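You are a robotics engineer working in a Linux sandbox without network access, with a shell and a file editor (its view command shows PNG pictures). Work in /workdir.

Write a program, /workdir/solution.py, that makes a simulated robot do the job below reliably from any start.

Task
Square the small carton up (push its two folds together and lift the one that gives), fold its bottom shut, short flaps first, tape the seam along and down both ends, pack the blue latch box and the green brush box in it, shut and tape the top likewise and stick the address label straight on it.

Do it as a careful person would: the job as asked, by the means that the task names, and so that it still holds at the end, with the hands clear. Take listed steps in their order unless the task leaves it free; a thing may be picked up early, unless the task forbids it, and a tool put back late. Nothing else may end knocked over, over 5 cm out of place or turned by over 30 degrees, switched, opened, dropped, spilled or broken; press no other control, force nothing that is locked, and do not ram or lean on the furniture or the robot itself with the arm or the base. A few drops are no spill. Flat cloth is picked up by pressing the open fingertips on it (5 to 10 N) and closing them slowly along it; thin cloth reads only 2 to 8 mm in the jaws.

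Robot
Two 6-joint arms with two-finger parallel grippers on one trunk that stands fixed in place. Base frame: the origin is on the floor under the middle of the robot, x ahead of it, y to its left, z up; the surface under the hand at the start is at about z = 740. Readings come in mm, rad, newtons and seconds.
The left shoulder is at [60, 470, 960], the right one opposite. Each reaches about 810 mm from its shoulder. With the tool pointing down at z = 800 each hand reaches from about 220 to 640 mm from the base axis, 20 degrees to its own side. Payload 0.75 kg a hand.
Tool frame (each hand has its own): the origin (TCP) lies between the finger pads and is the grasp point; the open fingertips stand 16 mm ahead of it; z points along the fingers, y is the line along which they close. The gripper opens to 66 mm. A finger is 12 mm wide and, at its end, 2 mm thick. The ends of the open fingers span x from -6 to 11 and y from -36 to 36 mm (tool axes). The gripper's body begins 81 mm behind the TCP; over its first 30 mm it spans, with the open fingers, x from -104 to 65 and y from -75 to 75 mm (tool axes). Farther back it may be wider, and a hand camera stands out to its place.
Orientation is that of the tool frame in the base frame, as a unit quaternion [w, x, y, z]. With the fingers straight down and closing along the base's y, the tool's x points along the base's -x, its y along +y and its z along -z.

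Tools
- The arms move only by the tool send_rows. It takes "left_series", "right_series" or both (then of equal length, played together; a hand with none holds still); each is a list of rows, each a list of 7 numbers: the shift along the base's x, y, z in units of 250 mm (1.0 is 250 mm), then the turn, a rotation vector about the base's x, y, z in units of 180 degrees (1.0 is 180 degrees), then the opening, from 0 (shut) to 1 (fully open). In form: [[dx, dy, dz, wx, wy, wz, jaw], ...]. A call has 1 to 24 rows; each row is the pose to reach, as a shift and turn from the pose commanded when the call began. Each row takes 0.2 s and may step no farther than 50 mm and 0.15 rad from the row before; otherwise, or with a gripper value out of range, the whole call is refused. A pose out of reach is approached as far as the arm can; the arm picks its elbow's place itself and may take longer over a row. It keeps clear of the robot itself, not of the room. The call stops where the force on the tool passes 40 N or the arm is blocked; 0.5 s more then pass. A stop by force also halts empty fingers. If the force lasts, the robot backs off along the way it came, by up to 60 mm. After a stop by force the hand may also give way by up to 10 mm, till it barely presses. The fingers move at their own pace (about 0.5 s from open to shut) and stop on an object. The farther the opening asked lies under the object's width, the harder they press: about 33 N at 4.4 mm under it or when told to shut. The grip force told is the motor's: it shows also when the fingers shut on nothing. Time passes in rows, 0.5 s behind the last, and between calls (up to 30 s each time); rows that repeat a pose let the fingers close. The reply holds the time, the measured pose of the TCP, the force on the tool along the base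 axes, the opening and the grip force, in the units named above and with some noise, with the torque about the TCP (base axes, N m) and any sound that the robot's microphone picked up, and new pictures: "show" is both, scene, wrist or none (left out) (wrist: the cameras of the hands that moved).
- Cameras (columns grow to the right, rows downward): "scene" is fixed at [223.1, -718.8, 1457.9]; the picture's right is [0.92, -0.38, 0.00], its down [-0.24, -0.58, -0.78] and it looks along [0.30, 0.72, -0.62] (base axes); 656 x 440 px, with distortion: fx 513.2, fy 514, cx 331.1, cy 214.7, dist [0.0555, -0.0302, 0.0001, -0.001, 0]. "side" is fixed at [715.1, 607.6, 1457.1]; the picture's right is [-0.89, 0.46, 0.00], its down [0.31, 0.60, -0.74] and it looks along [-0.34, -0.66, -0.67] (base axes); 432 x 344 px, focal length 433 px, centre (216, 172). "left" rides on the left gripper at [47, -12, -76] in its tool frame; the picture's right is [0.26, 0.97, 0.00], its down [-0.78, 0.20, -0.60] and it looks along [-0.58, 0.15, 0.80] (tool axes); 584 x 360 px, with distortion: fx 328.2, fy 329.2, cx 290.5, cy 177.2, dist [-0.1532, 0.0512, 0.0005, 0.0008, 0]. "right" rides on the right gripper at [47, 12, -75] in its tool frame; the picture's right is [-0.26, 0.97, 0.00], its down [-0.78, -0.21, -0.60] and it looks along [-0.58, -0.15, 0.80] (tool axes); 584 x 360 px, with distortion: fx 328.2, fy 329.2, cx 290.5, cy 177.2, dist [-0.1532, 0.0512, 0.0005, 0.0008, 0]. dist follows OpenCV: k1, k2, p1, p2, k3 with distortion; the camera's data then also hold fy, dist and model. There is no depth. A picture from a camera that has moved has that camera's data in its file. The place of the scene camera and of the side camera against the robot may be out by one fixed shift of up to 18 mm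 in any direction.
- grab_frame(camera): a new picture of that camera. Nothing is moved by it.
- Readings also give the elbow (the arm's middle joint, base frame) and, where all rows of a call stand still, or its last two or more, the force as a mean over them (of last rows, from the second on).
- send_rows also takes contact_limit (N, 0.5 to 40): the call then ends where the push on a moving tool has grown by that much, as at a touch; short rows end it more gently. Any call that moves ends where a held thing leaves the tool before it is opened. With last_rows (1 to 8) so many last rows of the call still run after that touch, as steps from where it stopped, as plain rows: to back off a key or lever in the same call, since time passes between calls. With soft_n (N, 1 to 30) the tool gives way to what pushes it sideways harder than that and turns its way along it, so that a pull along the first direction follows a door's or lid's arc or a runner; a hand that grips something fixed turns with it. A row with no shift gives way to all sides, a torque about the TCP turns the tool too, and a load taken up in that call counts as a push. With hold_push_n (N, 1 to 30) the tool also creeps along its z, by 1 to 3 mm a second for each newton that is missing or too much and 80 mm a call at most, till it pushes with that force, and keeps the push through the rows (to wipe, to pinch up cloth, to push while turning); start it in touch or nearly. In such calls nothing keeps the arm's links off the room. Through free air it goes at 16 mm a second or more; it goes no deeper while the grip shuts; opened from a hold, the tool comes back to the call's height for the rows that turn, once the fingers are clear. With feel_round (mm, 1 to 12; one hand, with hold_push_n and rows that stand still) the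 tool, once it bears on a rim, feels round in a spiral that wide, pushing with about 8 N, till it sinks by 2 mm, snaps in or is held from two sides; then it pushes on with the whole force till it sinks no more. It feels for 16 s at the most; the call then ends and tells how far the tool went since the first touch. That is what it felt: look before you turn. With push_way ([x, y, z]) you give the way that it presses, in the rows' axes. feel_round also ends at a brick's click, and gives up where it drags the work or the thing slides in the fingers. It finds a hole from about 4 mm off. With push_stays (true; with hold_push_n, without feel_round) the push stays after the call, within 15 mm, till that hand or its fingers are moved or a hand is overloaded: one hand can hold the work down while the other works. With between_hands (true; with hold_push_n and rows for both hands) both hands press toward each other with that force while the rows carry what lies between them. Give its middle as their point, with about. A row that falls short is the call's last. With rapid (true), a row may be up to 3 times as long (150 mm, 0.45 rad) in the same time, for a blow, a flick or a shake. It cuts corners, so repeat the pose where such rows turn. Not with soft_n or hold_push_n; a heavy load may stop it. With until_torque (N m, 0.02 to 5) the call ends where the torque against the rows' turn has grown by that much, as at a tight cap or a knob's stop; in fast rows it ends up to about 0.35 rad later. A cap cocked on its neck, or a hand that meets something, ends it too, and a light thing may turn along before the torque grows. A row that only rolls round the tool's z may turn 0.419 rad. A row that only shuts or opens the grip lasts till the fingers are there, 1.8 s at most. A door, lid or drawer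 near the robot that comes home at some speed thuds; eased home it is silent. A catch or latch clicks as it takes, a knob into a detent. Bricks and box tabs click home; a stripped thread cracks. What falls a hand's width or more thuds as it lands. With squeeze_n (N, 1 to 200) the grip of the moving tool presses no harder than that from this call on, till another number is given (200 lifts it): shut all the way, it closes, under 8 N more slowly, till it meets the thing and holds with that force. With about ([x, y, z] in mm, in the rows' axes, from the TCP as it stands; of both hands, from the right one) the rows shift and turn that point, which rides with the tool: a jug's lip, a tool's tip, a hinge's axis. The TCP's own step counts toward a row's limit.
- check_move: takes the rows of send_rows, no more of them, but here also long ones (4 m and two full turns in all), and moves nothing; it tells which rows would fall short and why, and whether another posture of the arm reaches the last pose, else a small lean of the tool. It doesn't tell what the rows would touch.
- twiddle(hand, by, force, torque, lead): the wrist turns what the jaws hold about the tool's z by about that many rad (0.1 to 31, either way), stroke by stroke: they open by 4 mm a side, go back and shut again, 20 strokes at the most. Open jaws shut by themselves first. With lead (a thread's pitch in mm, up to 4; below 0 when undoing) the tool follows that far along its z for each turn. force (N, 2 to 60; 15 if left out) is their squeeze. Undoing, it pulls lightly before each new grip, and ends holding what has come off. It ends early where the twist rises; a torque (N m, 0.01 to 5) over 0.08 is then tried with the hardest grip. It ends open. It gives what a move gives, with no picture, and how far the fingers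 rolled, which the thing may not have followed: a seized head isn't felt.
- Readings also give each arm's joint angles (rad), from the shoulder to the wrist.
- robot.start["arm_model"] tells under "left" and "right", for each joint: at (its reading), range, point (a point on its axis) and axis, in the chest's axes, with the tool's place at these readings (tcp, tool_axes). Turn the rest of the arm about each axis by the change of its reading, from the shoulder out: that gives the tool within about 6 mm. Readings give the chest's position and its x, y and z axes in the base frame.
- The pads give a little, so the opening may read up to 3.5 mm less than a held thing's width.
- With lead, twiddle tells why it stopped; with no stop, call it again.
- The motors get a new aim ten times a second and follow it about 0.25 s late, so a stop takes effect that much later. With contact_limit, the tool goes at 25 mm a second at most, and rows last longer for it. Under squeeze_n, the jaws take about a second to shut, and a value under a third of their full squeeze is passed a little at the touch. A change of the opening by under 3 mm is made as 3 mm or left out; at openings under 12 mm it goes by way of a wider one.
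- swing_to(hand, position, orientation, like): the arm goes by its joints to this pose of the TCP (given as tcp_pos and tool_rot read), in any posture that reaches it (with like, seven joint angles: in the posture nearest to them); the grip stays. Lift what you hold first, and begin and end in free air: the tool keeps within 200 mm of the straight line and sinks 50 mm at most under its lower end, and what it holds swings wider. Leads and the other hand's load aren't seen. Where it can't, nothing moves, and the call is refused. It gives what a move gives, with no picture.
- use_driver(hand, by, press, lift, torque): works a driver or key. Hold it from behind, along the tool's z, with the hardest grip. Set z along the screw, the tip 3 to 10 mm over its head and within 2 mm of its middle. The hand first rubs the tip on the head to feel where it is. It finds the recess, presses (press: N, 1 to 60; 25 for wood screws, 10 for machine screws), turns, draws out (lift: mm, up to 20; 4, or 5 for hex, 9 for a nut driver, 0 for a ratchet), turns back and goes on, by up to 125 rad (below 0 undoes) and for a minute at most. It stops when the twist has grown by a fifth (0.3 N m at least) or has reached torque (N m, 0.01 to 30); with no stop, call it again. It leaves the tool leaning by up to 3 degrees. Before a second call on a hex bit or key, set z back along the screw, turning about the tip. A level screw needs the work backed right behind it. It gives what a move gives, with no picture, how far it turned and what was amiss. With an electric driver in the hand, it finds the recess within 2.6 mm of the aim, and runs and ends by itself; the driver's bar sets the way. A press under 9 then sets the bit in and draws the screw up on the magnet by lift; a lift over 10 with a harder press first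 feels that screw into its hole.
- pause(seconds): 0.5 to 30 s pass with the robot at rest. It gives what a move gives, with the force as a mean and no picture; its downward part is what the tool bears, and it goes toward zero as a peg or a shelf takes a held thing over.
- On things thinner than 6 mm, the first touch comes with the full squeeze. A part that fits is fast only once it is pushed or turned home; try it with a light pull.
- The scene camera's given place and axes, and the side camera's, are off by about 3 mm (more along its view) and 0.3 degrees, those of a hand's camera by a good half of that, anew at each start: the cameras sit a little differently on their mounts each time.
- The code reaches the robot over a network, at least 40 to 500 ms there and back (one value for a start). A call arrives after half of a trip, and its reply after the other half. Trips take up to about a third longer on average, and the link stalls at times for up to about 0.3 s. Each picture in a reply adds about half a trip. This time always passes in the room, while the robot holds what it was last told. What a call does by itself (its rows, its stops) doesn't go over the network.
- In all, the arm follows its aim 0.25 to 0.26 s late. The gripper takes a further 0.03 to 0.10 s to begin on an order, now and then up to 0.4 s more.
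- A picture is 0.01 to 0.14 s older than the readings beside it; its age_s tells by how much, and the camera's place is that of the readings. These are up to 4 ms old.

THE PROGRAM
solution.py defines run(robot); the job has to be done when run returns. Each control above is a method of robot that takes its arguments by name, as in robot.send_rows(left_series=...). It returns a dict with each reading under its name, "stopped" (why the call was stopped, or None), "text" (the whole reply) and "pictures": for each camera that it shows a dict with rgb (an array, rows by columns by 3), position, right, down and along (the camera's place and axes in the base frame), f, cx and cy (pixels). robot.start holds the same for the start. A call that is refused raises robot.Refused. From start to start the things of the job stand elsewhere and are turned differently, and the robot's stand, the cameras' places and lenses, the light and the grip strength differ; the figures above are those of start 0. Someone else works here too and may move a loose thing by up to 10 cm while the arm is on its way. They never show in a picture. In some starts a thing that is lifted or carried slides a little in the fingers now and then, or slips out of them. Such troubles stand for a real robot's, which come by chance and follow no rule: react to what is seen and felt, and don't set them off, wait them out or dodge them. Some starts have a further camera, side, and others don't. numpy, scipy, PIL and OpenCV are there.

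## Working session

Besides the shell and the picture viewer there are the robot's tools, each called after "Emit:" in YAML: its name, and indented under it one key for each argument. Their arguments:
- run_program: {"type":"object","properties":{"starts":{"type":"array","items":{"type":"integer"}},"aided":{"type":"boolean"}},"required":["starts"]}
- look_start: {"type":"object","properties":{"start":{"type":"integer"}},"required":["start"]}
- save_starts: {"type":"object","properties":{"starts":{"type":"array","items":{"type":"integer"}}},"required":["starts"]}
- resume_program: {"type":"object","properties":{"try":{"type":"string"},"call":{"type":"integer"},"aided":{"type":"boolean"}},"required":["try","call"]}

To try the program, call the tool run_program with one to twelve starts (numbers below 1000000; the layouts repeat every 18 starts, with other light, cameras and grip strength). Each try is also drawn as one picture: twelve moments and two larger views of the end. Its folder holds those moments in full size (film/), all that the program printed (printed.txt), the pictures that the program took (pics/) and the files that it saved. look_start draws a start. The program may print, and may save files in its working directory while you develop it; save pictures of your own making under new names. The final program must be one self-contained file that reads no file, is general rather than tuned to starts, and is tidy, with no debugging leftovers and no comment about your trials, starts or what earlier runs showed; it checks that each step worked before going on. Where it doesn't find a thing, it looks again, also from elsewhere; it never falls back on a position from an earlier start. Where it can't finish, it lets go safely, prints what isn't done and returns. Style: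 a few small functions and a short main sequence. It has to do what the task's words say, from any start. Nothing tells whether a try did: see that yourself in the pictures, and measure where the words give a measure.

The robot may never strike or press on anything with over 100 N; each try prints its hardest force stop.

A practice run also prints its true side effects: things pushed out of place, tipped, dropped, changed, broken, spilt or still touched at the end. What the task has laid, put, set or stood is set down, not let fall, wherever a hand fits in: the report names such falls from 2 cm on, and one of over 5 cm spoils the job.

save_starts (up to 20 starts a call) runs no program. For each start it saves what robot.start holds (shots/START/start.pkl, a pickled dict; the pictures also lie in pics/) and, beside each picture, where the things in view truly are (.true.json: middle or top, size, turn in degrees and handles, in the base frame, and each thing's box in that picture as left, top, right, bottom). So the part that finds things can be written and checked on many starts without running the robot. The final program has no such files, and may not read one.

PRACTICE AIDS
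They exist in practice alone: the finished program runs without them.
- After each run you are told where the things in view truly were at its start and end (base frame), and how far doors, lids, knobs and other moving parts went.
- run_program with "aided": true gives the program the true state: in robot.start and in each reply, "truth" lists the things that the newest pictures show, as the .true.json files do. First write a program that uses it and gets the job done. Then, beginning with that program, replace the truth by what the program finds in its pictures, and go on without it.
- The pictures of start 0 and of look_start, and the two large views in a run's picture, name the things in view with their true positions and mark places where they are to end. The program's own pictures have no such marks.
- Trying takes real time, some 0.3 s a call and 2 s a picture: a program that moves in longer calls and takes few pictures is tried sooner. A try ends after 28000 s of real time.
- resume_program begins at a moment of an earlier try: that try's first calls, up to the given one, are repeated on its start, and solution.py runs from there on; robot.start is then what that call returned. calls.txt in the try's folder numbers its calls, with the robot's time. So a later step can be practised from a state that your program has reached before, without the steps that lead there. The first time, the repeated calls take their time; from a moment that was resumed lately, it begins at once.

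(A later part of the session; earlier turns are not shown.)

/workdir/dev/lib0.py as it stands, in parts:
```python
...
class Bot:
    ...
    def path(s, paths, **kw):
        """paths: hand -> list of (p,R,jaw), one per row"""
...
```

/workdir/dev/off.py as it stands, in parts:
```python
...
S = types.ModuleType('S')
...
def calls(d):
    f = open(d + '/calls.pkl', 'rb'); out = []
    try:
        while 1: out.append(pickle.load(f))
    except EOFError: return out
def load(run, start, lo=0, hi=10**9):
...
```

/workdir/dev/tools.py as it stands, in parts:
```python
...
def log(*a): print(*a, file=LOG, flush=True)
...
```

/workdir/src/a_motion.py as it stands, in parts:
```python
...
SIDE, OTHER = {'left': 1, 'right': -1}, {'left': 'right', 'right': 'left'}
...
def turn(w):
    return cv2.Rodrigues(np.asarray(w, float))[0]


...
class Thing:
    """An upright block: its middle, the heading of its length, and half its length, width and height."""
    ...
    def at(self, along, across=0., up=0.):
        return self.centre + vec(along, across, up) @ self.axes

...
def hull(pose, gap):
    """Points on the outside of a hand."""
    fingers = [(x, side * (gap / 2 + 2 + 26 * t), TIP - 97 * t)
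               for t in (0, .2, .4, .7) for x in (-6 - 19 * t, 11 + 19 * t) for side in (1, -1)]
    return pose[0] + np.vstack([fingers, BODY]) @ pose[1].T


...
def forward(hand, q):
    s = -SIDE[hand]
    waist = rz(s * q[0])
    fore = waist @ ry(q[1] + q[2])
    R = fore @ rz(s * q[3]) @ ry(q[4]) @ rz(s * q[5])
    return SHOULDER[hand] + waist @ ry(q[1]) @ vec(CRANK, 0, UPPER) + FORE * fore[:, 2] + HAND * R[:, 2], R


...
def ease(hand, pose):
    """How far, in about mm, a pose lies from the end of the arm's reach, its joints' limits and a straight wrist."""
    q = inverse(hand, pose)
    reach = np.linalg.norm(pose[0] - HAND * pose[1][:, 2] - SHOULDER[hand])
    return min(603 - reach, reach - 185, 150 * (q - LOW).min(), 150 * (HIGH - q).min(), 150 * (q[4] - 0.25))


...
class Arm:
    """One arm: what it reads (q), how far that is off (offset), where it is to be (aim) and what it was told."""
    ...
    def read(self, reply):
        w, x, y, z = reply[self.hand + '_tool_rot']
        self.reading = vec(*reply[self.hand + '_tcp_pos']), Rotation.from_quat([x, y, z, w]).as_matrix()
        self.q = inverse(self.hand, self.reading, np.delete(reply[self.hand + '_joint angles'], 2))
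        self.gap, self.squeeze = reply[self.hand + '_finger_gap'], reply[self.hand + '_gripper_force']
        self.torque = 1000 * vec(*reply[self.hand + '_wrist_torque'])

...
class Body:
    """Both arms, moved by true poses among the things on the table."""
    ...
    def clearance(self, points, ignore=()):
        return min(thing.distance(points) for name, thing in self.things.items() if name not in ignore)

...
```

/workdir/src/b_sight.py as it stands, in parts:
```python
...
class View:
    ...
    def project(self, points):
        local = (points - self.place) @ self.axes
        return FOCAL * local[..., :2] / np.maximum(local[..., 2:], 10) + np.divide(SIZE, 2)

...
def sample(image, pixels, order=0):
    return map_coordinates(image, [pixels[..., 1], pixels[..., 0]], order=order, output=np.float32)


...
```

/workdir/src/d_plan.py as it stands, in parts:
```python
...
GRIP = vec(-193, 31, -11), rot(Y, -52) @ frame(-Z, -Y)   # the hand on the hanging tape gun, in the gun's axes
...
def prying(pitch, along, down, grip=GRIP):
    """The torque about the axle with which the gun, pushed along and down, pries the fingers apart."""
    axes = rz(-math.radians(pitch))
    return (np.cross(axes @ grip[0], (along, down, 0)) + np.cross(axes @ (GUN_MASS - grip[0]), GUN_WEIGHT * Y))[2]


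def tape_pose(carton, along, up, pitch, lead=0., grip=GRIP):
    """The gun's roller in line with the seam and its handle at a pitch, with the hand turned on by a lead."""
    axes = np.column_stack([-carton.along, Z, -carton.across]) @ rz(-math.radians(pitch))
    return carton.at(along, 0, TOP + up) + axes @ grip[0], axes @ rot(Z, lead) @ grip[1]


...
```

```bash
cd /workdir; cat > tmp/g21.py <<'E'
# does a constant joint offset explain the held gun's true pose in free air?
import sys, glob; sys.path.insert(0,'/workdir/dev')
from gunlog import *
np.set_printoptions(precision=1, suppress=True, linewidth=200)
for a in sys.argv[1:]:
    run,start=map(int,a.split(':')); d='/workdir/runs/%03d_start%d'%(run,start); C=calls(d); arm=S.Arm('right',pickle.load(open('/workdir/shots/%d/start.pkl'%(start%18),'rb'))); D=[]; g=-1; was=False
    for n,k,r,x in C:
        t={t['name']:t for t in r.get('truth',[])}.get('yellow tape gun')
        if not x or n!='send_rows' or 'right_series' not in k: continue
        names=[w[0] for w in x['who']]; arm.read(r); off=x['cal']['right'][0]
        if 'take_gun' in names and 'squeeze_n' in k and k['squeeze_n']==200: g+=1
        elif not ('gauge_gun' in names or ('put_back' in names and 'travel' in names) or ('start_tape' in names and 'trim' in names)): continue
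        if t is None or g<0 or t['centre'][2]<850: continue
        D.append((g,arm.q.copy(),np.array(t['centre']),np.array(t['handles'][0]),x['n']))
    def res(x):
        out=[]
        for g,q,c,h,n in D:
            p,R=S.forward('right',q+off+np.radians(x[:6])); y=x[9+6*g:15+6*g]; G=R@S.GRIP[1].T@S.turn(np.radians(y[3:])); o=p-G@(S.GRIP[0]+y[:3])+x[6:9]
            out+=[o+G@[-141.5,50.5,0]-c,o+G@[-235,33.5,0]-h]
        return np.r_[np.concatenate(out),x[:6]/w,x[6:9]/4,x[9:]/10]
    for w in (0.01,3):
        r=least_squares(res,np.zeros(15+6*g)); e=r.fun[:6*len(D)]
        print(a,'n',len(D),'rms %.1f'%np.sqrt((e**2).mean()),'dq',r.x[:6],'base',r.x[6:9],'grip',r.x[9:15],'cal',np.degrees(off))
E
python3 tmp/g21.py 57:72 56:72 57:78 57:80 57:81 57:82 57:83
```

```text
57:72 n 45 rms 1.4 dq [-0.  0.  0. -0.  0.  0.] base [-2.7 -7.5 -1.5] grip [-2.4 -0.2  0.9  0.5 -3.5 -0.9] cal [ 0.5  0.2 -0.7  1.5 -0.6  1.3]
57:72 n 45 rms 0.9 dq [-0.9 -0.4  0.5  0.1 -0.2  0.5] base [-3.2 -2.3 -1.4] grip [-3.3  1.1  0.3  0.9 -3.3 -0.1] cal [ 0.5  0.2 -0.7  1.5 -0.6  1.3]
56:72 n 10 rms 1.4 dq [-0. -0.  0.  0.  0.  0.] base [-1.6 -7.  -4.7] grip [-8.9  0.5 -0.2  0.9 -2.5 -0.9] cal [ 0.4 -0.  -0.5  1.6 -0.7  1.2]
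56:72 n 10 rms 1.1 dq [-0.7 -0.4  0.6  0.4 -0.   0.1] base [-0.7 -3.3 -3.7] grip [-10.3   1.9  -0.1   1.2  -2.3  -0.5] cal [ 0.4 -0.  -0.5  1.6 -0.7  1.2]
57:78 n 21 rms 2.5 dq [-0.  0. -0.  0. -0. -0.] base [ 2.5 -1.1 -5. ] grip [-7.8  1.6 17.2 -5.3 15.4  0.6] cal [ 1.  -0.1  0.2 -1.4 -0.2 -0.1]
57:78 n 21 rms 2.3 dq [-0.7  1.  -0.7  1.2 -0.5 -0.3] base [-4.1 -0.4  1.7] grip [-13.    0.5  17.7  -5.5  15.8   1.2] cal [ 1.  -0.1  0.2 -1.4 -0.2 -0.1]
57:80 n 14 rms 2.1 dq [ 0. -0. -0.  0.  0.  0.] base [1.2 0.9 2.7] grip [-7.7  1.6  5.2 -0.2 -0.9 -2.3] cal [ 0.3  0.2 -0.1 -1.5  0.7 -1.9]
57:80 n 14 rms 1.9 dq [-0.  -0.4 -0.7  0.   1.2  0.3] base [ 3.5  1.6 -4.5] grip [-6.5  1.1  5.  -0.3 -0.8 -2.1] cal [ 0.3  0.2 -0.1 -1.5  0.7 -1.9]
57:81 n 15 rms 2.2 dq [-0. -0. -0.  0. -0.  0.] base [-4.6 -1.6 -1.9] grip [-3.8  2.4  3.   0.1  0.1 -0.5] cal [ 1.   0.3 -0.2 -1.7 -1.6 -1.5]
57:81 n 15 rms 2.1 dq [-0.5  0.  -0.4  0.8 -0.2 -0. ] base [-6.8 -0.6 -3.7] grip [-4.2  2.4  3.4 -0.1  0.4 -0.2] cal [ 1.   0.3 -0.2 -1.7 -1.6 -1.5]
57:82 n 35 rms 1.2 dq [-0. -0. -0.  0.  0. -0.] base [ 4.5 -0.   3.3] grip [-0.8  1.2  9.  -1.7  1.9 -0.7] cal [ 1.2  0.7 -0.2 -2.8  2.2 -2.4]
57:82 n 35 rms 0.9 dq [-0.4 -0.4 -0.5  0.4  0.5 -0.1] base [ 6.3  2.  -1.5] grip [-1.6  1.8  8.9 -1.5  2.  -0.6] cal [ 1.2  0.7 -0.2 -2.8  2.2 -2.4]
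57:83 n 15 rms 1.3 dq [ 0. -0. -0.  0. -0.  0.] base [ 4.  -1.7  0.2] grip [-4.8  2.2  4.2 -0.1 -0.4 -0.5] cal [-0.9  0.2 -0.1  2.7  1.2 -2.4]
57:83 n 15 rms 1.1 dq [ 0.1 -0.1 -0.2  0.6 -0.3  0. ] base [ 3.2 -3.5 -2.2] grip [-4.2  2.   4.7 -0.3 -0.1 -0.3] cal [-0.9  0.2 -0.1  2.7  1.2 -2.4]
```

```bash
cd /workdir; cat > tmp/p1.py <<'E'
import sys, glob; sys.path.insert(0,'/workdir/dev')
from off import *
for d in sorted(glob.glob('/workdir/runs/05[67]_start*')):
    for m in (6,13):
        try: M=pickle.load(open(d+'/mark_%d.pkl'%m,'rb'))
        except OSError: continue
        b=S.Body.__new__(S.Body); T=lambda t:S.Thing(t['centre'],t['heading'],t['half']); b.things={k:T(t) for k,t in M['things'].items()}; c=T(M['found']['carton']); out=[]
        for p in (31,25,20,15):
            P=[S.tape_pose(c,*w,p,-5) for w in ((135,5),(126,-55))]
            out.append('%d: e%d c%d'%(p,min(S.ease('right',x) for x in P),min(b.clearance(S.hull(x,22),('carton','tape gun')) for x in P)))
        print(d[-11:],m,c.place.round(),*out,sep=' | ')
print([round(S.prying(p,-6,0)) for p in (31,25,20,15)], [round(S.prying(p,0,5)) for p in (50,31,25,20,15)])
E
python3 tmp/p1.py
```

```text
056_start72 | 6 | [ 379. -104.  136.] | 31: e1 c129 | 25: e-5 c104 | 20: e-11 c83 | 15: e-15 c61
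056_start72 | 13 | [ 374. -109.  134.] | 31: e11 c55 | 25: e0 c30 | 20: e-9 c9 | 15: e-22 c-12
056_start73 | 6 | [ 371. -109.  136.] | 31: e3 c129 | 25: e-3 c104 | 20: e-9 c83 | 15: e-14 c61
056_start73 | 13 | [ 375. -108.  135.] | 31: e13 c55 | 25: e1 c30 | 20: e-7 c9 | 15: e-23 c-12
056_start74 | 6 | [ 317. -111.  143.] | 31: e35 c129 | 25: e28 c104 | 20: e23 c83 | 15: e18 c61
056_start74 | 13 | [ 316. -116.  141.] | 31: e50 c55 | 25: e38 c30 | 20: e28 c9 | 15: e14 c-12
056_start75 | 6 | [ 369. -112.  137.] | 31: e10 c129 | 25: e3 c104 | 20: e-2 c83 | 15: e-7 c61
056_start75 | 13 | [ 372. -111.  135.] | 31: e19 c55 | 25: e7 c30 | 20: e-1 c9 | 15: e-23 c-12
056_start76 | 6 | [ 392. -112.  136.] | 31: e10 c129 | 25: e3 c104 | 20: e-1 c83 | 15: e-6 c61
056_start76 | 13 | [ 392. -111.  132.] | 31: e4 c55 | 25: e-7 c30 | 20: e-16 c9 | 15: e-25 c-12
056_start77 | 6 | [ 367. -113.  135.] | 31: e0 c129 | 25: e-7 c104 | 20: e-13 c83 | 15: e-18 c61
056_start77 | 13 | [ 372. -112.  136.] | 31: e24 c55 | 25: e12 c30 | 20: e3 c9 | 15: e-12 c-12
056_start78 | 6 | [ 372. -110.  138.] | 31: e15 c129 | 25: e8 c104 | 20: e2 c83 | 15: e-1 c61
056_start78 | 13 | [ 370. -110.  135.] | 31: e18 c55 | 25: e7 c30 | 20: e-1 c9 | 15: e-23 c-12
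056_start79 | 6 | [ 333. -140.  143.] | 31: e66 c129 | 25: e59 c104 | 20: e54 c83 | 15: e50 c61
056_start79 | 13 | [ 330. -141.  141.] | 31: e77 c55 | 25: e61 c30 | 20: e47 c9 | 15: e33 c-12
056_start80 | 6 | [ 372. -112.  135.] | 31: e2 c129 | 25: e-5 c104 | 20: e-11 c83 | 15: e-16 c61
056_start80 | 13 | [ 371. -108.  136.] | 31: e18 c55 | 25: e6 c30 | 20: e-2 c9 | 15: e-23 c-12
056_start81 | 6 | [ 370. -109.  136.] | 31: e1 c129 | 25: e-5 c104 | 20: e-11 c83 | 15: e-16 c61
056_start81 | 13 | [ 374. -110.  135.] | 31: e18 c55 | 25: e7 c30 | 20: e-2 c9 | 15: e-23 c-12
057_start72 | 6 | [ 376. -106.  137.] | 31: e7 c129 | 25: e0 c104 | 20: e-4 c83 | 15: e-9 c61
057_start72 | 13 | [ 370. -111.  135.] | 31: e16 c55 | 25: e4 c30 | 20: e-4 c9 | 15: e-23 c-12
057_start78 | 6 | [ 369. -108.  138.] | 31: e11 c129 | 25: e4 c104 | 20: e-1 c83 | 15: e-5 c61
057_start78 | 13 | [ 370. -111.  135.] | 31: e19 c55 | 25: e8 c30 | 20: e0 c9 | 15: e-23 c-12
057_start80 | 6 | [ 374. -104.  136.] | 31: e2 c129 | 25: e-5 c104 | 20: e-10 c83 | 15: e-15 c61
057_start80 | 13 | [ 375. -106.  135.] | 31: e12 c55 | 25: e1 c30 | 20: e-7 c9 | 15: e-22 c-12
057_start81 | 6 | [ 369. -110.  136.] | 31: e2 c129 | 25: e-4 c104 | 20: e-10 c83 | 15: e-15 c61
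057_start81 | 13 | [ 372. -109.  135.] | 31: e17 c55 | 25: e5 c30 | 20: e-3 c9 | 15: e-23 c-12
057_start82 | 6 | [ 368. -114.  136.] | 31: e8 c129 | 25: e1 c104 | 20: e-4 c83 | 15: e-9 c61
057_start82 | 13 | [ 368. -111.  135.] | 31: e19 c55 | 25: e8 c30 | 20: e0 c9 | 15: e-23 c-12
057_start83 | 6 | [ 372. -111.  137.] | 31: e9 c129 | 25: e1 c104 | 20: e-3 c83 | 15: e-8 c61
057_start83 | 13 | [ 373. -110.  135.] | 31: e16 c55 | 25: e4 c30 | 20: e-4 c9 | 15: e-23 c-12
[1096, 1008, 927, 838] [-217, -407, -459, -498, -533]
```

```bash
cd /workdir; for s in 73 74 75 76 77 79; do echo "=== $s"; grep -n "DROP\|TIDIED\|FAILED\|SEE tape gun\|Trace\|Error" runs/057_start$s/log.txt | sed -n '1,200p' | awk '/DROP /{on=1} on' | grep -v "False" | cut -c1-175 | head -24; done
```

```text
=== 73
52:DROP [-195.  -55.  120.]
56:DROPPED [449.0, -442.0, 789.0] 63.0 90
57:FAILED drop : the tape gun has slipped out of the right hand
74:   SEE tape gun guess (524 -318 54) -> [ 511.5 -322.8   62.7]  True 0.93 469 ('true', [449.0, -442.0, 789.0], 63.0, 90)
75:   SEE tape gun guess (512 -318 63) -> [ 509.5 -322.2   63.4]  True 0.94 497 ('true', [449.0, -442.0, 789.0], 63.0, 90)
77:   SEE tape gun guess (548 -306 54) -> [ 524.5 -297.6   62.8]  True 0.93 406 ('true', [449.0, -442.0, 789.0], 63.0, 90)
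78:   SEE tape gun guess (524 -294 63) -> [ 523.  -297.2   63.2]  True 0.93 427 ('true', [449.0, -442.0, 789.0], 63.0, 90)
94:   SEE tape gun guess (512 -323 63) -> [ 499.5 -334.    64. ]  True 0.97 518 ('true', [449.0, -442.0, 789.0], 63.0, 90)
108:   SEE tape gun guess (464 -478 -135) -> [ 459.6 -476.5 -133.5]  True 0.72 413 ('true', [484.0, -461.0, 789.0], 50.0, 90)
109:   SEE tape gun guess (572 -346 54) -> [ 559.3 -364.2   50.5]  True 0.98 833 ('true', [484.0, -461.0, 789.0], 50.0, 90)
110:   SEE tape gun guess (548 -346 63) -> [ 558.7 -364.1   50.9]  True 0.98 910 ('true', [484.0, -461.0, 789.0], 50.0, 90)
111:   SEE tape gun guess (440 -502 -135) -> [ 440.6 -497.7 -133.1]  True 0.70 399 ('true', [484.0, -461.0, 789.0], 50.0, 90)
113:   SEE tape gun guess (560 -322 63) -> [ 579.2 -340.7   50.4]  True 0.94 798 ('true', [484.0, -461.0, 789.0], 50.0, 90)
116:   SEE tape gun guess (643 -421 36) -> [ 640.3 -413.8   36.8]  True 0.67 420 ('true', [484.0, -461.0, 789.0], 50.0, 90)
122:   SEE tape gun guess (559 -361 54) -> [ 558.1 -365.1   50.9]  True 0.99 1141 ('true', [484.0, -461.0, 789.0], 50.0, 90)
123:   SEE tape gun guess (547 -349 63) -> [ 558.1 -364.6   51. ]  True 0.99 1155 ('true', [484.0, -461.0, 789.0], 50.0, 90)
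125:   SEE tape gun guess (583 -361 45) -> [ 578.2 -343.4   50.3]  True 0.96 938 ('true', [484.0, -461.0, 789.0], 50.0, 90)
126:   SEE tape gun guess (559 -325 63) -> [ 578.7 -341.1   50.5]  True 0.96 889 ('true', [484.0, -461.0, 789.0], 50.0, 90)
129:   SEE tape gun guess (558 -365 51) -> [ 554.1 -365.6   52.2]  True 0.96 455 ('true', [484.0, -461.0, 789.0], 50.0, 90)
143:   SEE tape gun guess (458 -510 -144) -> [ 476.6 -503.7 -138.6]  True 0.66 539 ('true', [508.0, -481.0, 789.0], 39.0, 90)
144:   SEE tape gun guess (614 -378 45) -> [ 598.7 -399.4   39.9]  True 0.99 1001 ('true', [508.0, -481.0, 789.0], 39.0, 90)
145:   SEE tape gun guess (578 -378 63) -> [ 598.3 -398.9   40.5]  True 0.99 1078 ('true', [508.0, -481.0, 789.0], 39.0, 90)
147:   SEE tape gun guess (638 -378 36) -> [ 624.4 -378.9   39.5]  True 0.94 931 ('true', [508.0, -481.0, 789.0], 39.0, 90)
151:   SEE tape gun guess (676 -485 18) -> [ 682.1 -479.    21.1]  True 0.67 511 ('true', [508.0, -481.0, 789.0], 39.0, 90)
=== 74
52:DROP [-162.    5.  131.]
56:DROPPED [651.0, -370.0, 769.0] 93.0 0
57:FAILED drop : the tape gun has slipped out of the right hand
67:   SEE tape gun guess (510 -328 -153) -> [ 510.6 -336.5 -149.6]  True 0.96 672 ('true', [651.0, -370.0, 769.0], 93.0, 0)
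68:   SEE tape gun guess (606 -460 -54) -> [ 633.3 -454.4  -58.9]  True 0.90 686 ('true', [651.0, -370.0, 769.0], 93.0, 0)
69:   SEE tape gun guess (498 -256 171) -> [ 528.  -272.   177.7]  True 0.95 693 ('true', [651.0, -370.0, 769.0], 93.0, 0)
70:   SEE tape gun guess (594 -448 -135) -> [ 601.2 -450.5 -133.6]  True 0.96 588 ('true', [651.0, -370.0, 769.0], 93.0, 0)
71:   SEE tape gun guess (714 -304 -18) -> [ 738.5 -285.9   -5.5]  True 0.93 721 ('true', [651.0, -370.0, 769.0], 93.0, 0)
72:   SEE tape gun guess (510 -328 144) -> [ 510.9 -331.7  148.8]  True 0.97 756 ('true', [651.0, -370.0, 769.0], 93.0, 0)
73:   SEE tape gun guess (642 -412 -63) -> [ 652.3 -412.1  -54.5]  True 0.76 623 ('true', [651.0, -370.0, 769.0], 93.0, 0)
74:   SEE tape gun guess (666 -400 -45) -> [ 666.8 -405.7  -43.4]  True 0.87 378 ('true', [651.0, -370.0, 769.0], 93.0, 0)
75:   SEE tape gun guess (558 -292 135) -> [ 557.2 -298.7  133.3]  True 0.85 763 ('true', [651.0, -370.0, 769.0], 93.0, 0)
77:   SEE tape gun guess (666 -244 54) -> [ 662.3 -251.7   50.9]  True 0.71 1302 ('true', [651.0, -370.0, 769.0], 93.0, 0)
80:   SEE tape gun guess (513 -366 -135) -> [ 517.9 -376.  -130.2]  True 0.95 840 ('true', [651.0, -370.0, 769.0], 93.0, 0)
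81:   SEE tape gun guess (693 -438 -27) -> [ 701.3 -430.7  -23.8]  True 0.95 917 ('true', [651.0, -370.0, 769.0], 93.0, 0)
82:   SEE tape gun guess (669 -222 99) -> [ 659.3 -218.7  105.3]  True 0.95 1029 ('true', [651.0, -370.0, 769.0], 93.0, 0)
83:   SEE tape gun guess (597 -450 -135) -> [ 608.6 -452.  -130.1]  True 0.95 861 ('true', [651.0, -370.0, 769.0], 93.0, 0)
84:   SEE tape gun guess (717 -318 -27) -> [ 740.5 -289.5   -7.5]  True 0.90 952 ('true', [651.0, -370.0, 769.0], 93.0, 0)
85:   SEE tape gun guess (513 -306 135) -> [ 512.8 -315.7  141. ]  True 0.97 896 ('true', [651.0, -370.0, 769.0], 93.0, 0)
86:   SEE tape gun guess (561 -378 -135) -> [ 557.8 -371.2 -134.4]  True 0.82 910 ('true', [651.0, -370.0, 769.0], 93.0, 0)
87:   SEE tape gun guess (669 -390 -36) -> [ 667.9 -404.4  -42.7]  True 0.88 462 ('true', [651.0, -370.0, 769.0], 93.0, 0)
88:   SEE tape gun guess (561 -294 135) -> [ 556.2 -300.5  136.1]  True 0.88 539 ('true', [651.0, -370.0, 769.0], 93.0, 0)
89:   SEE tape gun guess (489 -366 -162) -> [ 508.4 -379.4 -148.2]  True 0.71 441 ('true', [651.0, -370.0, 769.0], 93.0, 0)
90:   SEE tape gun guess (681 -246 45) -> [ 687.  -244.5   43.8]  True 0.82 749 ('true', [651.0, -370.0, 769.0], 93.0, 0)
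=== 75
52:DROP [-163.  -69.   94.]
56:DROPPED [472.0, -304.0, 798.0] 73.0 89
57:FAILED drop : the tape gun has slipped out of the right hand
102:FAILED drop : the tape gun is not to be seen as it should be
147:FAILED drop : the tape gun is not to be seen as it should be
192:FAILED drop : the tape gun is not to be seen as it should be
=== 76
52:DROP [-200.  -39.  104.]
55:DROPPED [566.0, -340.0, 799.0] 147.0 90
56:FAILED drop : the tape gun has slipped out of the right hand
101:FAILED drop : the tape gun is not to be seen as it should be
146:FAILED drop : the tape gun is not to be seen as it should be
191:FAILED drop : the tape gun is not to be seen as it should be
=== 77
52:DROP [-166.  -54.   86.]
56:DROPPED [663.0, -312.0, 769.0] 106.0 0
57:FAILED drop : the tape gun has slipped out of the right hand
67:   SEE tape gun guess (524 -312 -135) -> [ 521.6 -315.1 -132.9]  True 0.96 350 ('true', [663.0, -312.0, 769.0], 106.0, 0)
68:   SEE tape gun guess (668 -396 -45) -> [ 668.1 -394.3  -44.5]  True 0.74 357 ('true', [663.0, -312.0, 769.0], 106.0, 0)
69:   SEE tape gun guess (656 -156 108) -> [ 661.9 -162.1  106.7]  True 0.96 777 ('true', [663.0, -312.0, 769.0], 106.0, 0)
70:   SEE tape gun guess (608 -396 -135) -> [ 617.5 -397.1 -128.3]  True 0.96 511 ('true', [663.0, -312.0, 769.0], 106.0, 0)
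71:   SEE tape gun guess (752 -216 0) -> [ 739.7 -218.2    0.7]  True 0.78 385 ('true', [663.0, -312.0, 769.0], 106.0, 0)
72:   SEE tape gun guess (536 -228 126) -> [ 528.1 -229.   126.3]  True 0.76 378 ('true', [663.0, -312.0, 769.0], 106.0, 0)
75:   SEE tape gun guess (584 -228 126) -> [ 605.9 -211.6  115.8]  True 0.83 420 ('true', [663.0, -312.0, 769.0], 106.0, 0)
76:   SEE tape gun guess (572 -372 -117) -> [ 560.4 -368.6 -120.8]  True 0.80 287 ('true', [663.0, -312.0, 769.0], 106.0, 0)
78:   SEE tape gun guess (584 -192 117) -> [ 605.1 -179.8  113.1]  True 0.82 371 ('true', [663.0, -312.0, 769.0], 106.0, 0)
80:   SEE tape gun guess (519 -313 -135) -> [ 522.2 -314.2 -133.3]  True 0.98 490 ('true', [663.0, -312.0, 769.0], 106.0, 0)
81:   SEE tape gun guess (747 -337 0) -> [ 741.6 -336.4    0.8]  True 0.77 532 ('true', [663.0, -312.0, 769.0], 106.0, 0)
82:   SEE tape gun guess (663 -157 108) -> [ 663.6 -162.   106.4]  True 0.97 1211 ('true', [663.0, -312.0, 769.0], 106.0, 0)
83:   SEE tape gun guess (627 -397 -126) -> [ 629.3 -397.8 -122.9]  True 0.97 574 ('true', [663.0, -312.0, 769.0], 106.0, 0)
84:   SEE tape gun guess (747 -313 -45) -> [ 752.6 -305.5  -42.5]  True 0.65 854 ('true', [663.0, -312.0, 769.0], 106.0, 0)
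85:   SEE tape gun guess (531 -229 126) -> [ 528.9 -228.5  125.7]  True 0.75 567 ('true', [663.0, -312.0, 769.0], 106.0, 0)
94:   SEE tape gun guess (664 -162 106) -> [ 664.7 -162.2  106.2]  True 0.96 413 ('true', [663.0, -312.0, 769.0], 106.0, 0)
95:FAILED drop : the tape gun has fallen out of reach
105:   SEE tape gun guess (512 -270 -153) -> [ 514.8 -273.7 -152.6]  True 0.96 749 ('true', [663.0, -312.0, 769.0], 106.0, 0)
106:   SEE tape gun guess (728 -354 -9) -> [ 730.8 -349.4   -7.1]  True 0.72 679 ('true', [663.0, -312.0, 769.0], 106.0, 0)
107:   SEE tape gun guess (656 -162 108) -> [ 660.7 -161.6  106.8]  True 0.96 959 ('true', [663.0, -312.0, 769.0], 106.0, 0)
108:   SEE tape gun guess (620 -390 -126) -> [ 622.6 -396.7 -125.5]  True 0.97 735 ('true', [663.0, -312.0, 769.0], 106.0, 0)
=== 79
52:DROP [-211.   -9.   88.]
56:DROPPED [564.0, -601.0, 767.0] 159.0 176
57:FAILED drop : the tape gun has slipped out of the right hand
69:   SEE tape gun guess (533 -448 126) -> [ 505.5 -463.1  135. ]  True 0.86 476 ('true', [564.0, -601.0, 767.0], 159.0, 176)
71:   SEE tape gun guess (617 -460 27) -> [ 607.8 -482.4   23.4]  True 0.66 413 ('true', [564.0, -601.0, 767.0], 159.0, 176)
72:   SEE tape gun guess (425 -568 153) -> [ 420.  -599.5  160.6]  True 0.96 623 ('true', [564.0, -601.0, 767.0], 159.0, 176)
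82:   SEE tape gun guess (538 -437 126) -> [ 497.3 -465.3  139.2]  True 0.75 959 ('true', [564.0, -601.0, 767.0], 159.0, 176)
85:   SEE tape gun guess (430 -569 153) -> [ 420.1 -598.1  160.1]  True 0.92 1197 ('true', [564.0, -601.0, 767.0], 159.0, 176)
97:   SEE tape gun guess (420 -598 160) -> [ 419.1 -593.5  157.9]  True 0.87 371 ('true', [564.0, -601.0, 767.0], 159.0, 176)
98:FAILED drop : the tape gun has fallen out of reach
110:   SEE tape gun guess (538 -436 126) -> [ 492.6 -465.9  140.4]  True 0.65 525 ('true', [564.0, -601.0, 767.0], 159.0, 176)
111:   SEE tape gun guess (526 -664 -135) -> [ 525.7 -696.1 -124.5]  True 0.83 546 ('true', [564.0, -601.0, 767.0], 159.0, 176)
113:   SEE tape gun guess (430 -532 144) -> [ 418.2 -595.1  159. ]  True 0.81 840 ('true', [564.0, -601.0, 767.0], 159.0, 176)
124:   SEE tape gun guess (500 -654 -144) -> [ 504.4 -692.5 -135.2]  True 0.73 595 ('true', [564.0, -601.0, 767.0], 159.0, 176)
126:   SEE tape gun guess (428 -534 144) -> [ 418.9 -595.6  159. ]  True 0.84 1218 ('true', [564.0, -601.0, 767.0], 159.0, 176)
135:   SEE tape gun guess (419 -596 159) -> [ 418.2 -594.1  158.8]  True 0.89 378 ('true', [564.0, -601.0, 767.0], 159.0, 176)
136:FAILED drop : the tape gun has fallen out of reach
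146:   SEE tape gun guess (394 -544 -153) -> [ 414.1 -561.8 -158.1]  True 0.79 427 ('true', [564.0, -601.0, 767.0], 159.0, 176)
148:   SEE tape gun guess (526 -436 126) -> [ 491.2 -466.1  140.3]  True 0.81 595 ('true', [564.0, -601.0, 767.0], 159.0, 176)
149:   SEE tape gun guess (478 -652 -153) -> [ 463.2 -673.7 -156.3]  True 0.80 427 ('true', [564.0, -601.0, 767.0], 159.0, 176)
151:   SEE tape gun guess (406 -532 144) -> [ 416.  -596.2  159.4]  True 0.90 868 ('true', [564.0, -601.0, 767.0], 159.0, 176)
161:   SEE tape gun guess (498 -438 135) -> [ 492.5 -466.5  140.3]  True 0.72 749 ('true', [564.0, -601.0, 767.0], 159.0, 176)
162:   SEE tape gun guess (510 -666 -135) -> [ 508.5 -694.1 -132.9]  True 0.80 630 ('true', [564.0, -601.0, 767.0], 159.0, 176)
164:   SEE tape gun guess (426 -558 153) -> [ 417.9 -597.   159.4]  True 0.90 1316 ('true', [564.0, -601.0, 767.0], 159.0, 176)
```

```bash
cd /workdir; grep -H "slipped out" runs/0[45]*_start*/log.txt | grep -v "FAILED drop" | cut -c1-150; for f in $(grep -l "gun has slipped out" runs/0[45]*_start*/log.txt); do if ! grep -q "FAILED drop" $f; then echo "== $f"; grep -B5 -A1 "gun has slipped out" $f | cut -c1-150; fi; done
```

```text
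runs/053_start21/log.txt:FAILED make room : the blue box has slipped out of the left hand
runs/053_start22/log.txt:FAILED make room : the blue box has slipped out of the left hand
runs/053_start28/log.txt:FAILED pack the blue box : the blue box has slipped out of the left hand
runs/053_start34/log.txt:FAILED tape the bottom : the tape gun has slipped out of the right hand
runs/056_start77/log.txt:FAILED tape the top : the tape gun has slipped out of the right hand
runs/056_start78/log.txt:FAILED pack the blue box : the blue box has slipped out of the left hand
runs/056_start81/log.txt:FAILED make room : the blue box has slipped out of the left hand
== runs/053_start34/log.txt
#212 550s t tape:1536 R(554 -250 1065) e(0 1 -3) F(1 0 -5) g22 w88 b[95 96 45 47] t[0 ? 0 1] c(372 -109 866) h136 z-1
#215 562s t tape:1537 L(362 -103 1000) e(0 0 -5) F(0 -2 -2) g66 w88 b[95 96 45 47] t[? 0 0 1] c(372 -110 866) h137 z-1
#217 566s m hold_down:1456 L(364 -104 941) e(1 -1 6) F(1 0 3) g66 w88 b[95 96 64 64] t[? 0 0 1] c(372 -110 866) h137 z-1
#218 568s m hold_down:1457 L(361 -102 919) e(-2 1 -1) F(-1 3 16) g33 w88 b[95 96 90 90] t[? 0 0 2] c(371 -109 866) h137 z-1
  #219 STOP row 5 (right hand): the held thing left the tool; the commanded pose is now the
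FAILED tape the bottom : the tape gun has slipped out of the right hand
#221 572s g let_go:1648 L(362 -102 922) e(-1 0 2) F(-1 0 4) g45 w88 b[95 96 87 87] t[0 0 0 2] c(372 -108 866) h137 z-1
== runs/056_start77/log.txt
#495 1217s m tape:1660 L(474 54 927) e(-1 1 -4) F(-6 2 -2) g66 w88 b[90 ? ? 90] t[94 95 90 90] c(379 -109 792) h136 z+1
#496 1222s t tape:1661 L(308 371 997) e(-2 1 -3) F(1 -2 -1) g66 w88 b[90 ? 90 90] t[94 95 90 90] c(379 -109 792) h137 z+1
#497 1224s m put_back:1536 R(194 81 1007) e(-4 1 0) F(0 9 -2) g23 w88 b[90 ? 90 90] t[94 95 90 90] c(379 -109 792) h137 z+1
  #500 STOP row 18 (right hand): the held thing left the tool; the commanded pose is now th
  #500 heard: thud
FAILED tape the top : the tape gun has slipped out of the right hand
#502 1241s g let_go:1760 L(308 371 997) e(-2 1 -3) F(1 -1 1) g66 w88 b[90 ? ? ?] t[94 ? 90 90] c(378 -110 792) h137 z+1
```

```bash
cd /workdir; cat > tmp/wall3.py <<'E'
import sys; sys.path.insert(0,'/workdir/dev')
from off import *
import os, glob
for d in sorted(glob.glob('/workdir/runs/05[67]_start*')):
    run,start=int(d[-11:-8]),int(d[-2:])
    ms=[m for m in (7,14) if os.path.exists(d+'/mark_%d.pkl'%m)]
    if not ms or 'FAILED drop' in open(d+'/log.txt').read(): continue
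    arms,views,_=load(run,start); Ms=[pickle.load(open(d+'/mark_%d.pkl'%m,'rb')) for m in ms]
    for v in views:
        if 'tape_shows' not in v.who: continue
        M=[M for M in Ms if M['n']>=v.n]
        if not M: continue
        c=M[0]['found']['carton']; c=S.Thing(c['centre'],c['heading']); h=v.arm.hand; s=S.SIDE[h]
        L=cv2.blur(np.log(v.rgb),(3,3))
        def col(al,dn,ac):
            p=v.project(np.array([c.at(s*al,a,S.TOP-dn-k) for a in ac for k in (-1,0,1)])); return np.median([S.sample(L[...,i],p,1) for i in range(3)],axis=1)
        out=[]
        for p in [(113.5,15),(113.5,28),(113.5,38)]:
            e=col(*p,range(-12,13,3))-(col(*p,range(-53,-36,4))+col(*p,range(37,54,4)))/2
            out.append('%5.2f R%5.2f n%.2f'%(e[0]-e[1],e[0],np.linalg.norm(e)))
        if h=='left': print(run,start,v.n,h[0],*out,sep=' | ')
E
python3 tmp/wall3.py
```

```text
56 | 72 | 373 | l |  0.18 R 0.06 n0.22 |  0.12 R 0.13 n0.15 |  0.06 R 0.26 n0.46
56 | 73 | 310 | l |  0.20 R-0.03 n0.37 |  0.12 R 0.03 n0.13 |  0.06 R 0.12 n0.19
56 | 73 | 540 | l |  0.26 R 0.09 n0.58 |  0.23 R 0.12 n0.51 |  0.19 R 0.14 n0.33
56 | 74 | 306 | l |  0.16 R-0.17 n0.40 |  0.17 R-0.05 n0.28 |  0.19 R-0.01 n0.25
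56 | 74 | 549 | l |  0.21 R 0.22 n0.25 |  0.16 R 0.50 n0.61 |  0.12 R 0.62 n0.85
56 | 75 | 296 | l |  0.22 R-0.22 n0.59 |  0.17 R-0.14 n0.40 |  0.12 R-0.05 n0.19
56 | 75 | 519 | l |  0.15 R 0.10 n0.16 |  0.09 R 0.17 n0.23 |  0.06 R 0.19 n0.37
56 | 76 | 300 | l |  0.08 R 0.02 n0.07 |  0.06 R 0.13 n0.17 |  0.03 R 0.18 n0.28
56 | 76 | 529 | l |  0.31 R 0.25 n0.30 |  0.28 R 0.26 n0.31 |  0.27 R 0.22 n0.31
56 | 77 | 277 | l |  0.16 R 0.23 n0.28 |  0.16 R 0.21 n0.22 |  0.12 R 0.22 n0.24
56 | 77 | 513 | l |  0.31 R 0.12 n0.47 |  0.26 R 0.14 n0.40 |  0.23 R 0.17 n0.31
56 | 78 | 349 | l |  0.26 R 0.04 n0.26 |  0.18 R 0.15 n0.17 |  0.11 R 0.26 n0.31
56 | 78 | 594 | l |  0.03 R 0.51 n0.72 |  0.06 R 0.13 n0.18 | -0.05 R 0.05 n0.21
56 | 78 | 609 | l |  0.06 R 0.52 n0.70 |  0.02 R 0.13 n0.23 | -0.07 R 0.04 n0.20
56 | 78 | 698 | l |  0.25 R 0.20 n0.37 |  0.21 R 0.26 n0.30 |  0.14 R 0.26 n0.30
56 | 79 | 295 | l |  0.22 R-0.28 n0.67 |  0.26 R-0.10 n0.45 |  0.26 R-0.06 n0.39
56 | 79 | 515 | l |  0.26 R-0.14 n0.66 |  0.24 R 0.13 n0.31 |  0.24 R 0.22 n0.30
56 | 80 | 270 | l |  0.09 R 0.10 n0.14 |  0.04 R 0.14 n0.27 |  0.02 R 0.29 n0.57
56 | 80 | 283 | l |  0.09 R 0.11 n0.17 |  0.03 R 0.15 n0.33 |  0.02 R 0.25 n0.53
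56 | 80 | 506 | l | -0.02 R-0.06 n0.08 |  0.09 R 0.10 n0.16 |  0.18 R 0.16 n0.29
56 | 80 | 519 | l | -0.01 R-0.05 n0.09 |  0.12 R 0.10 n0.19 |  0.20 R 0.17 n0.29
56 | 80 | 677 | l |  0.22 R 0.12 n0.44 |  0.20 R 0.16 n0.35 |  0.19 R 0.18 n0.24
56 | 81 | 297 | l | -0.01 R-0.03 n0.06 |  0.01 R-0.06 n0.11 |  0.01 R-0.06 n0.13
56 | 81 | 392 | l |  0.20 R 0.18 n0.20 |  0.10 R 0.20 n0.25 |  0.04 R 0.26 n0.45
56 | 81 | 658 | l |  0.27 R 0.12 n0.62 |  0.24 R 0.16 n0.53 |  0.21 R 0.16 n0.46
57 | 72 | 290 | l |  0.21 R-0.08 n0.51 |  0.02 R-0.20 n0.34 | -0.00 R-0.17 n0.30
57 | 72 | 303 | l |  0.19 R-0.02 n0.38 | -0.01 R-0.21 n0.37 |  0.00 R-0.14 n0.25
57 | 72 | 371 | l |  0.20 R-0.04 n0.37 |  0.01 R-0.25 n0.41 | -0.03 R-0.10 n0.16
57 | 72 | 384 | l |  0.20 R-0.05 n0.37 | -0.00 R-0.21 n0.36 | -0.00 R-0.10 n0.17
57 | 72 | 459 | l |  0.17 R 0.08 n0.15 |  0.07 R 0.17 n0.26 |  0.07 R 0.22 n0.37
57 | 72 | 677 | l |  0.00 R 0.06 n0.11 |  0.01 R 0.04 n0.05 |  0.01 R 0.04 n0.05
57 | 72 | 690 | l |  0.00 R 0.09 n0.18 |  0.01 R 0.03 n0.05 |  0.01 R 0.05 n0.08
57 | 72 | 766 | l |  0.02 R 0.09 n0.13 |  0.01 R 0.04 n0.05 |  0.00 R 0.06 n0.12
57 | 72 | 779 | l | -0.00 R 0.07 n0.13 |  0.01 R 0.08 n0.13 | -0.01 R 0.06 n0.13
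57 | 72 | 849 | l |  0.17 R 0.14 n0.23 |  0.14 R 0.18 n0.19 |  0.11 R 0.21 n0.26
57 | 78 | 362 | l |  0.27 R 0.06 n0.24 |  0.20 R 0.16 n0.17 |  0.10 R 0.23 n0.27
57 | 78 | 591 | l |  0.23 R 0.27 n0.33 |  0.27 R 0.24 n0.34 |  0.25 R 0.22 n0.33
57 | 80 | 271 | l |  0.12 R 0.09 n0.12 |  0.02 R 0.14 n0.32 |  0.00 R 0.22 n0.51
57 | 80 | 284 | l |  0.09 R 0.08 n0.11 |  0.03 R 0.14 n0.32 |  0.00 R 0.25 n0.55
57 | 80 | 503 | l |  0.19 R 0.12 n0.40 |  0.21 R 0.18 n0.33 |  0.18 R 0.18 n0.24
57 | 81 | 291 | l |  0.18 R 0.17 n0.18 |  0.06 R 0.21 n0.32 |  0.04 R 0.24 n0.44
57 | 81 | 517 | l |  0.19 R 0.21 n0.39 |  0.19 R 0.20 n0.38 |  0.19 R 0.21 n0.34
57 | 82 | 359 | l |  0.17 R 0.25 n0.28 |  0.11 R 0.29 n0.36 |  0.09 R 0.32 n0.45
57 | 83 | 268 | l |  0.12 R 0.31 n0.37 |  0.12 R 0.28 n0.32 |  0.10 R 0.31 n0.38
57 | 83 | 486 | l |  0.28 R 0.14 n0.31 |  0.24 R 0.21 n0.30 |  0.18 R 0.20 n0.23
```

```bash
cd /workdir; grep -h -B3 "t fold_long_flaps" runs/05[4-7]_start*/log.txt | grep "SEE carton" | sed 's/.*-> //' | awk '{print}' | cut -c1-90 | awk -F'[][]' '{split($4,a," "); m=(a[3]<a[5]?a[3]:a[5]); print m, $0}' | sort -n | head -6; cat dev/all.sh; cat dev/ed.py; cat tmp/dg.py
```

```text
88.5 [ 327.2 -143.8  142.5] [ 91.5 -35.2  92.1 -34.5  88.5] True 0.93 1827 w88 b[90 90 90 90] t
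89.1 [ 364.5 -111.4  136. ] [ 91.3 -36.6  99.4 -33.1  89.1] True 0.93 1764 w88 b[90 90 90 90] t
89.4 [ 369.9 -111.2  135.3] [ 92.6 -33.2  89.4 -35.7  93. ] True 0.91 1456 w88 b[90 90 90 90] t
89.9 [ 366.8 -111.8  136. ] [ 91.5 -32.6 101.3 -33.6  89.9] True 0.92 2044 w88 b[90 90 90 90] t
90.1 [ 370.  -108.1  136. ] [ 91.9 -32.3  97.7 -34.8  90.1] True 0.92 1715 w88 b[90 90 90 90] t
90.3 [ 365.9 -112.   136.6] [ 90.6 -37.7  98.5 -34.1  90.3] True 0.92 1806 w88 b[90 90 90 90] t
cd /workdir; timeout 560 python3 dev/fake.py $1 > tmp/d1.txt 2>&1 & timeout 560 python3 dev/fake.py $2 > tmp/d2.txt 2>&1; wait; cat tmp/d1.txt tmp/d2.txt
A,B,C,D,E_,F='/workdir/src/a_motion.py','/workdir/src/b_sight.py','/workdir/src/c_look.py','/workdir/src/d_plan.py','/workdir/src/e_job.py','/workdir/src/f_run.py'
def sub(f,a,b,n=1):
    s=open(f).read(); assert s.count(a)>=1,(f,a); open(f,'w').write(s.replace(a,b,n))
def fn(f,name,text):
    """replace top-level function name by text"""
    import re
    s=open(f).read(); a=re.search(r'^def %s\('%name,s,re.M).start(); m=re.search(r'\n\n\n(?=\S)',s[a:]); b=a+m.start() if m else len(s.rstrip('\n'))
    open(f,'w').write(s[:a]+text.strip('\n')+s[b:] if text else s[:a]+s[b+3:])
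def meth(f,name,text):
    import re
    s=open(f).read(); a=re.search(r'^    def %s\('%name,s,re.M).start(); m=re.search(r'\n\n(?=    def |    @|\n)',s[a:]); b=a+m.start() if m else len(s.rstrip('\n'))
    open(f,'w').write(s[:a]+text.strip('\n')+s[b:])
import sys; sys.path.insert(0,'/workdir/dev')
from fake import *
def test(b):
    home=b.found[S.GUN.name]
    for kind in (S.OVERTURNED,S.ON_ROLL):
      for h in range(0,360,60):
        b.fallen[S.GUN.name]=home; c=S.vec(480,-400,0)+150*S.flat(h); g=S.note(b,S.made(kind,(*c[:2],h))); f.tag='%s%d'%('O' if kind is S.OVERTURNED else 'E',h); f.W={}
        (S.turn_gun_over if kind is S.OVERTURNED else S.topple_gun)(b,g); print(f.tag,{k.split(':',1)[1]:v for k,v in f.W.items() if 'tape gun' not in k}); b.home('right')
f=Fake(1); f.extra=extra; S.JOB=(('find',lambda b:(scene(S,b,1),b.home(*S.HANDS),setattr(b,'work',b.found['carton']),test(b))),); S.RESUME=None; S.run(f)
```

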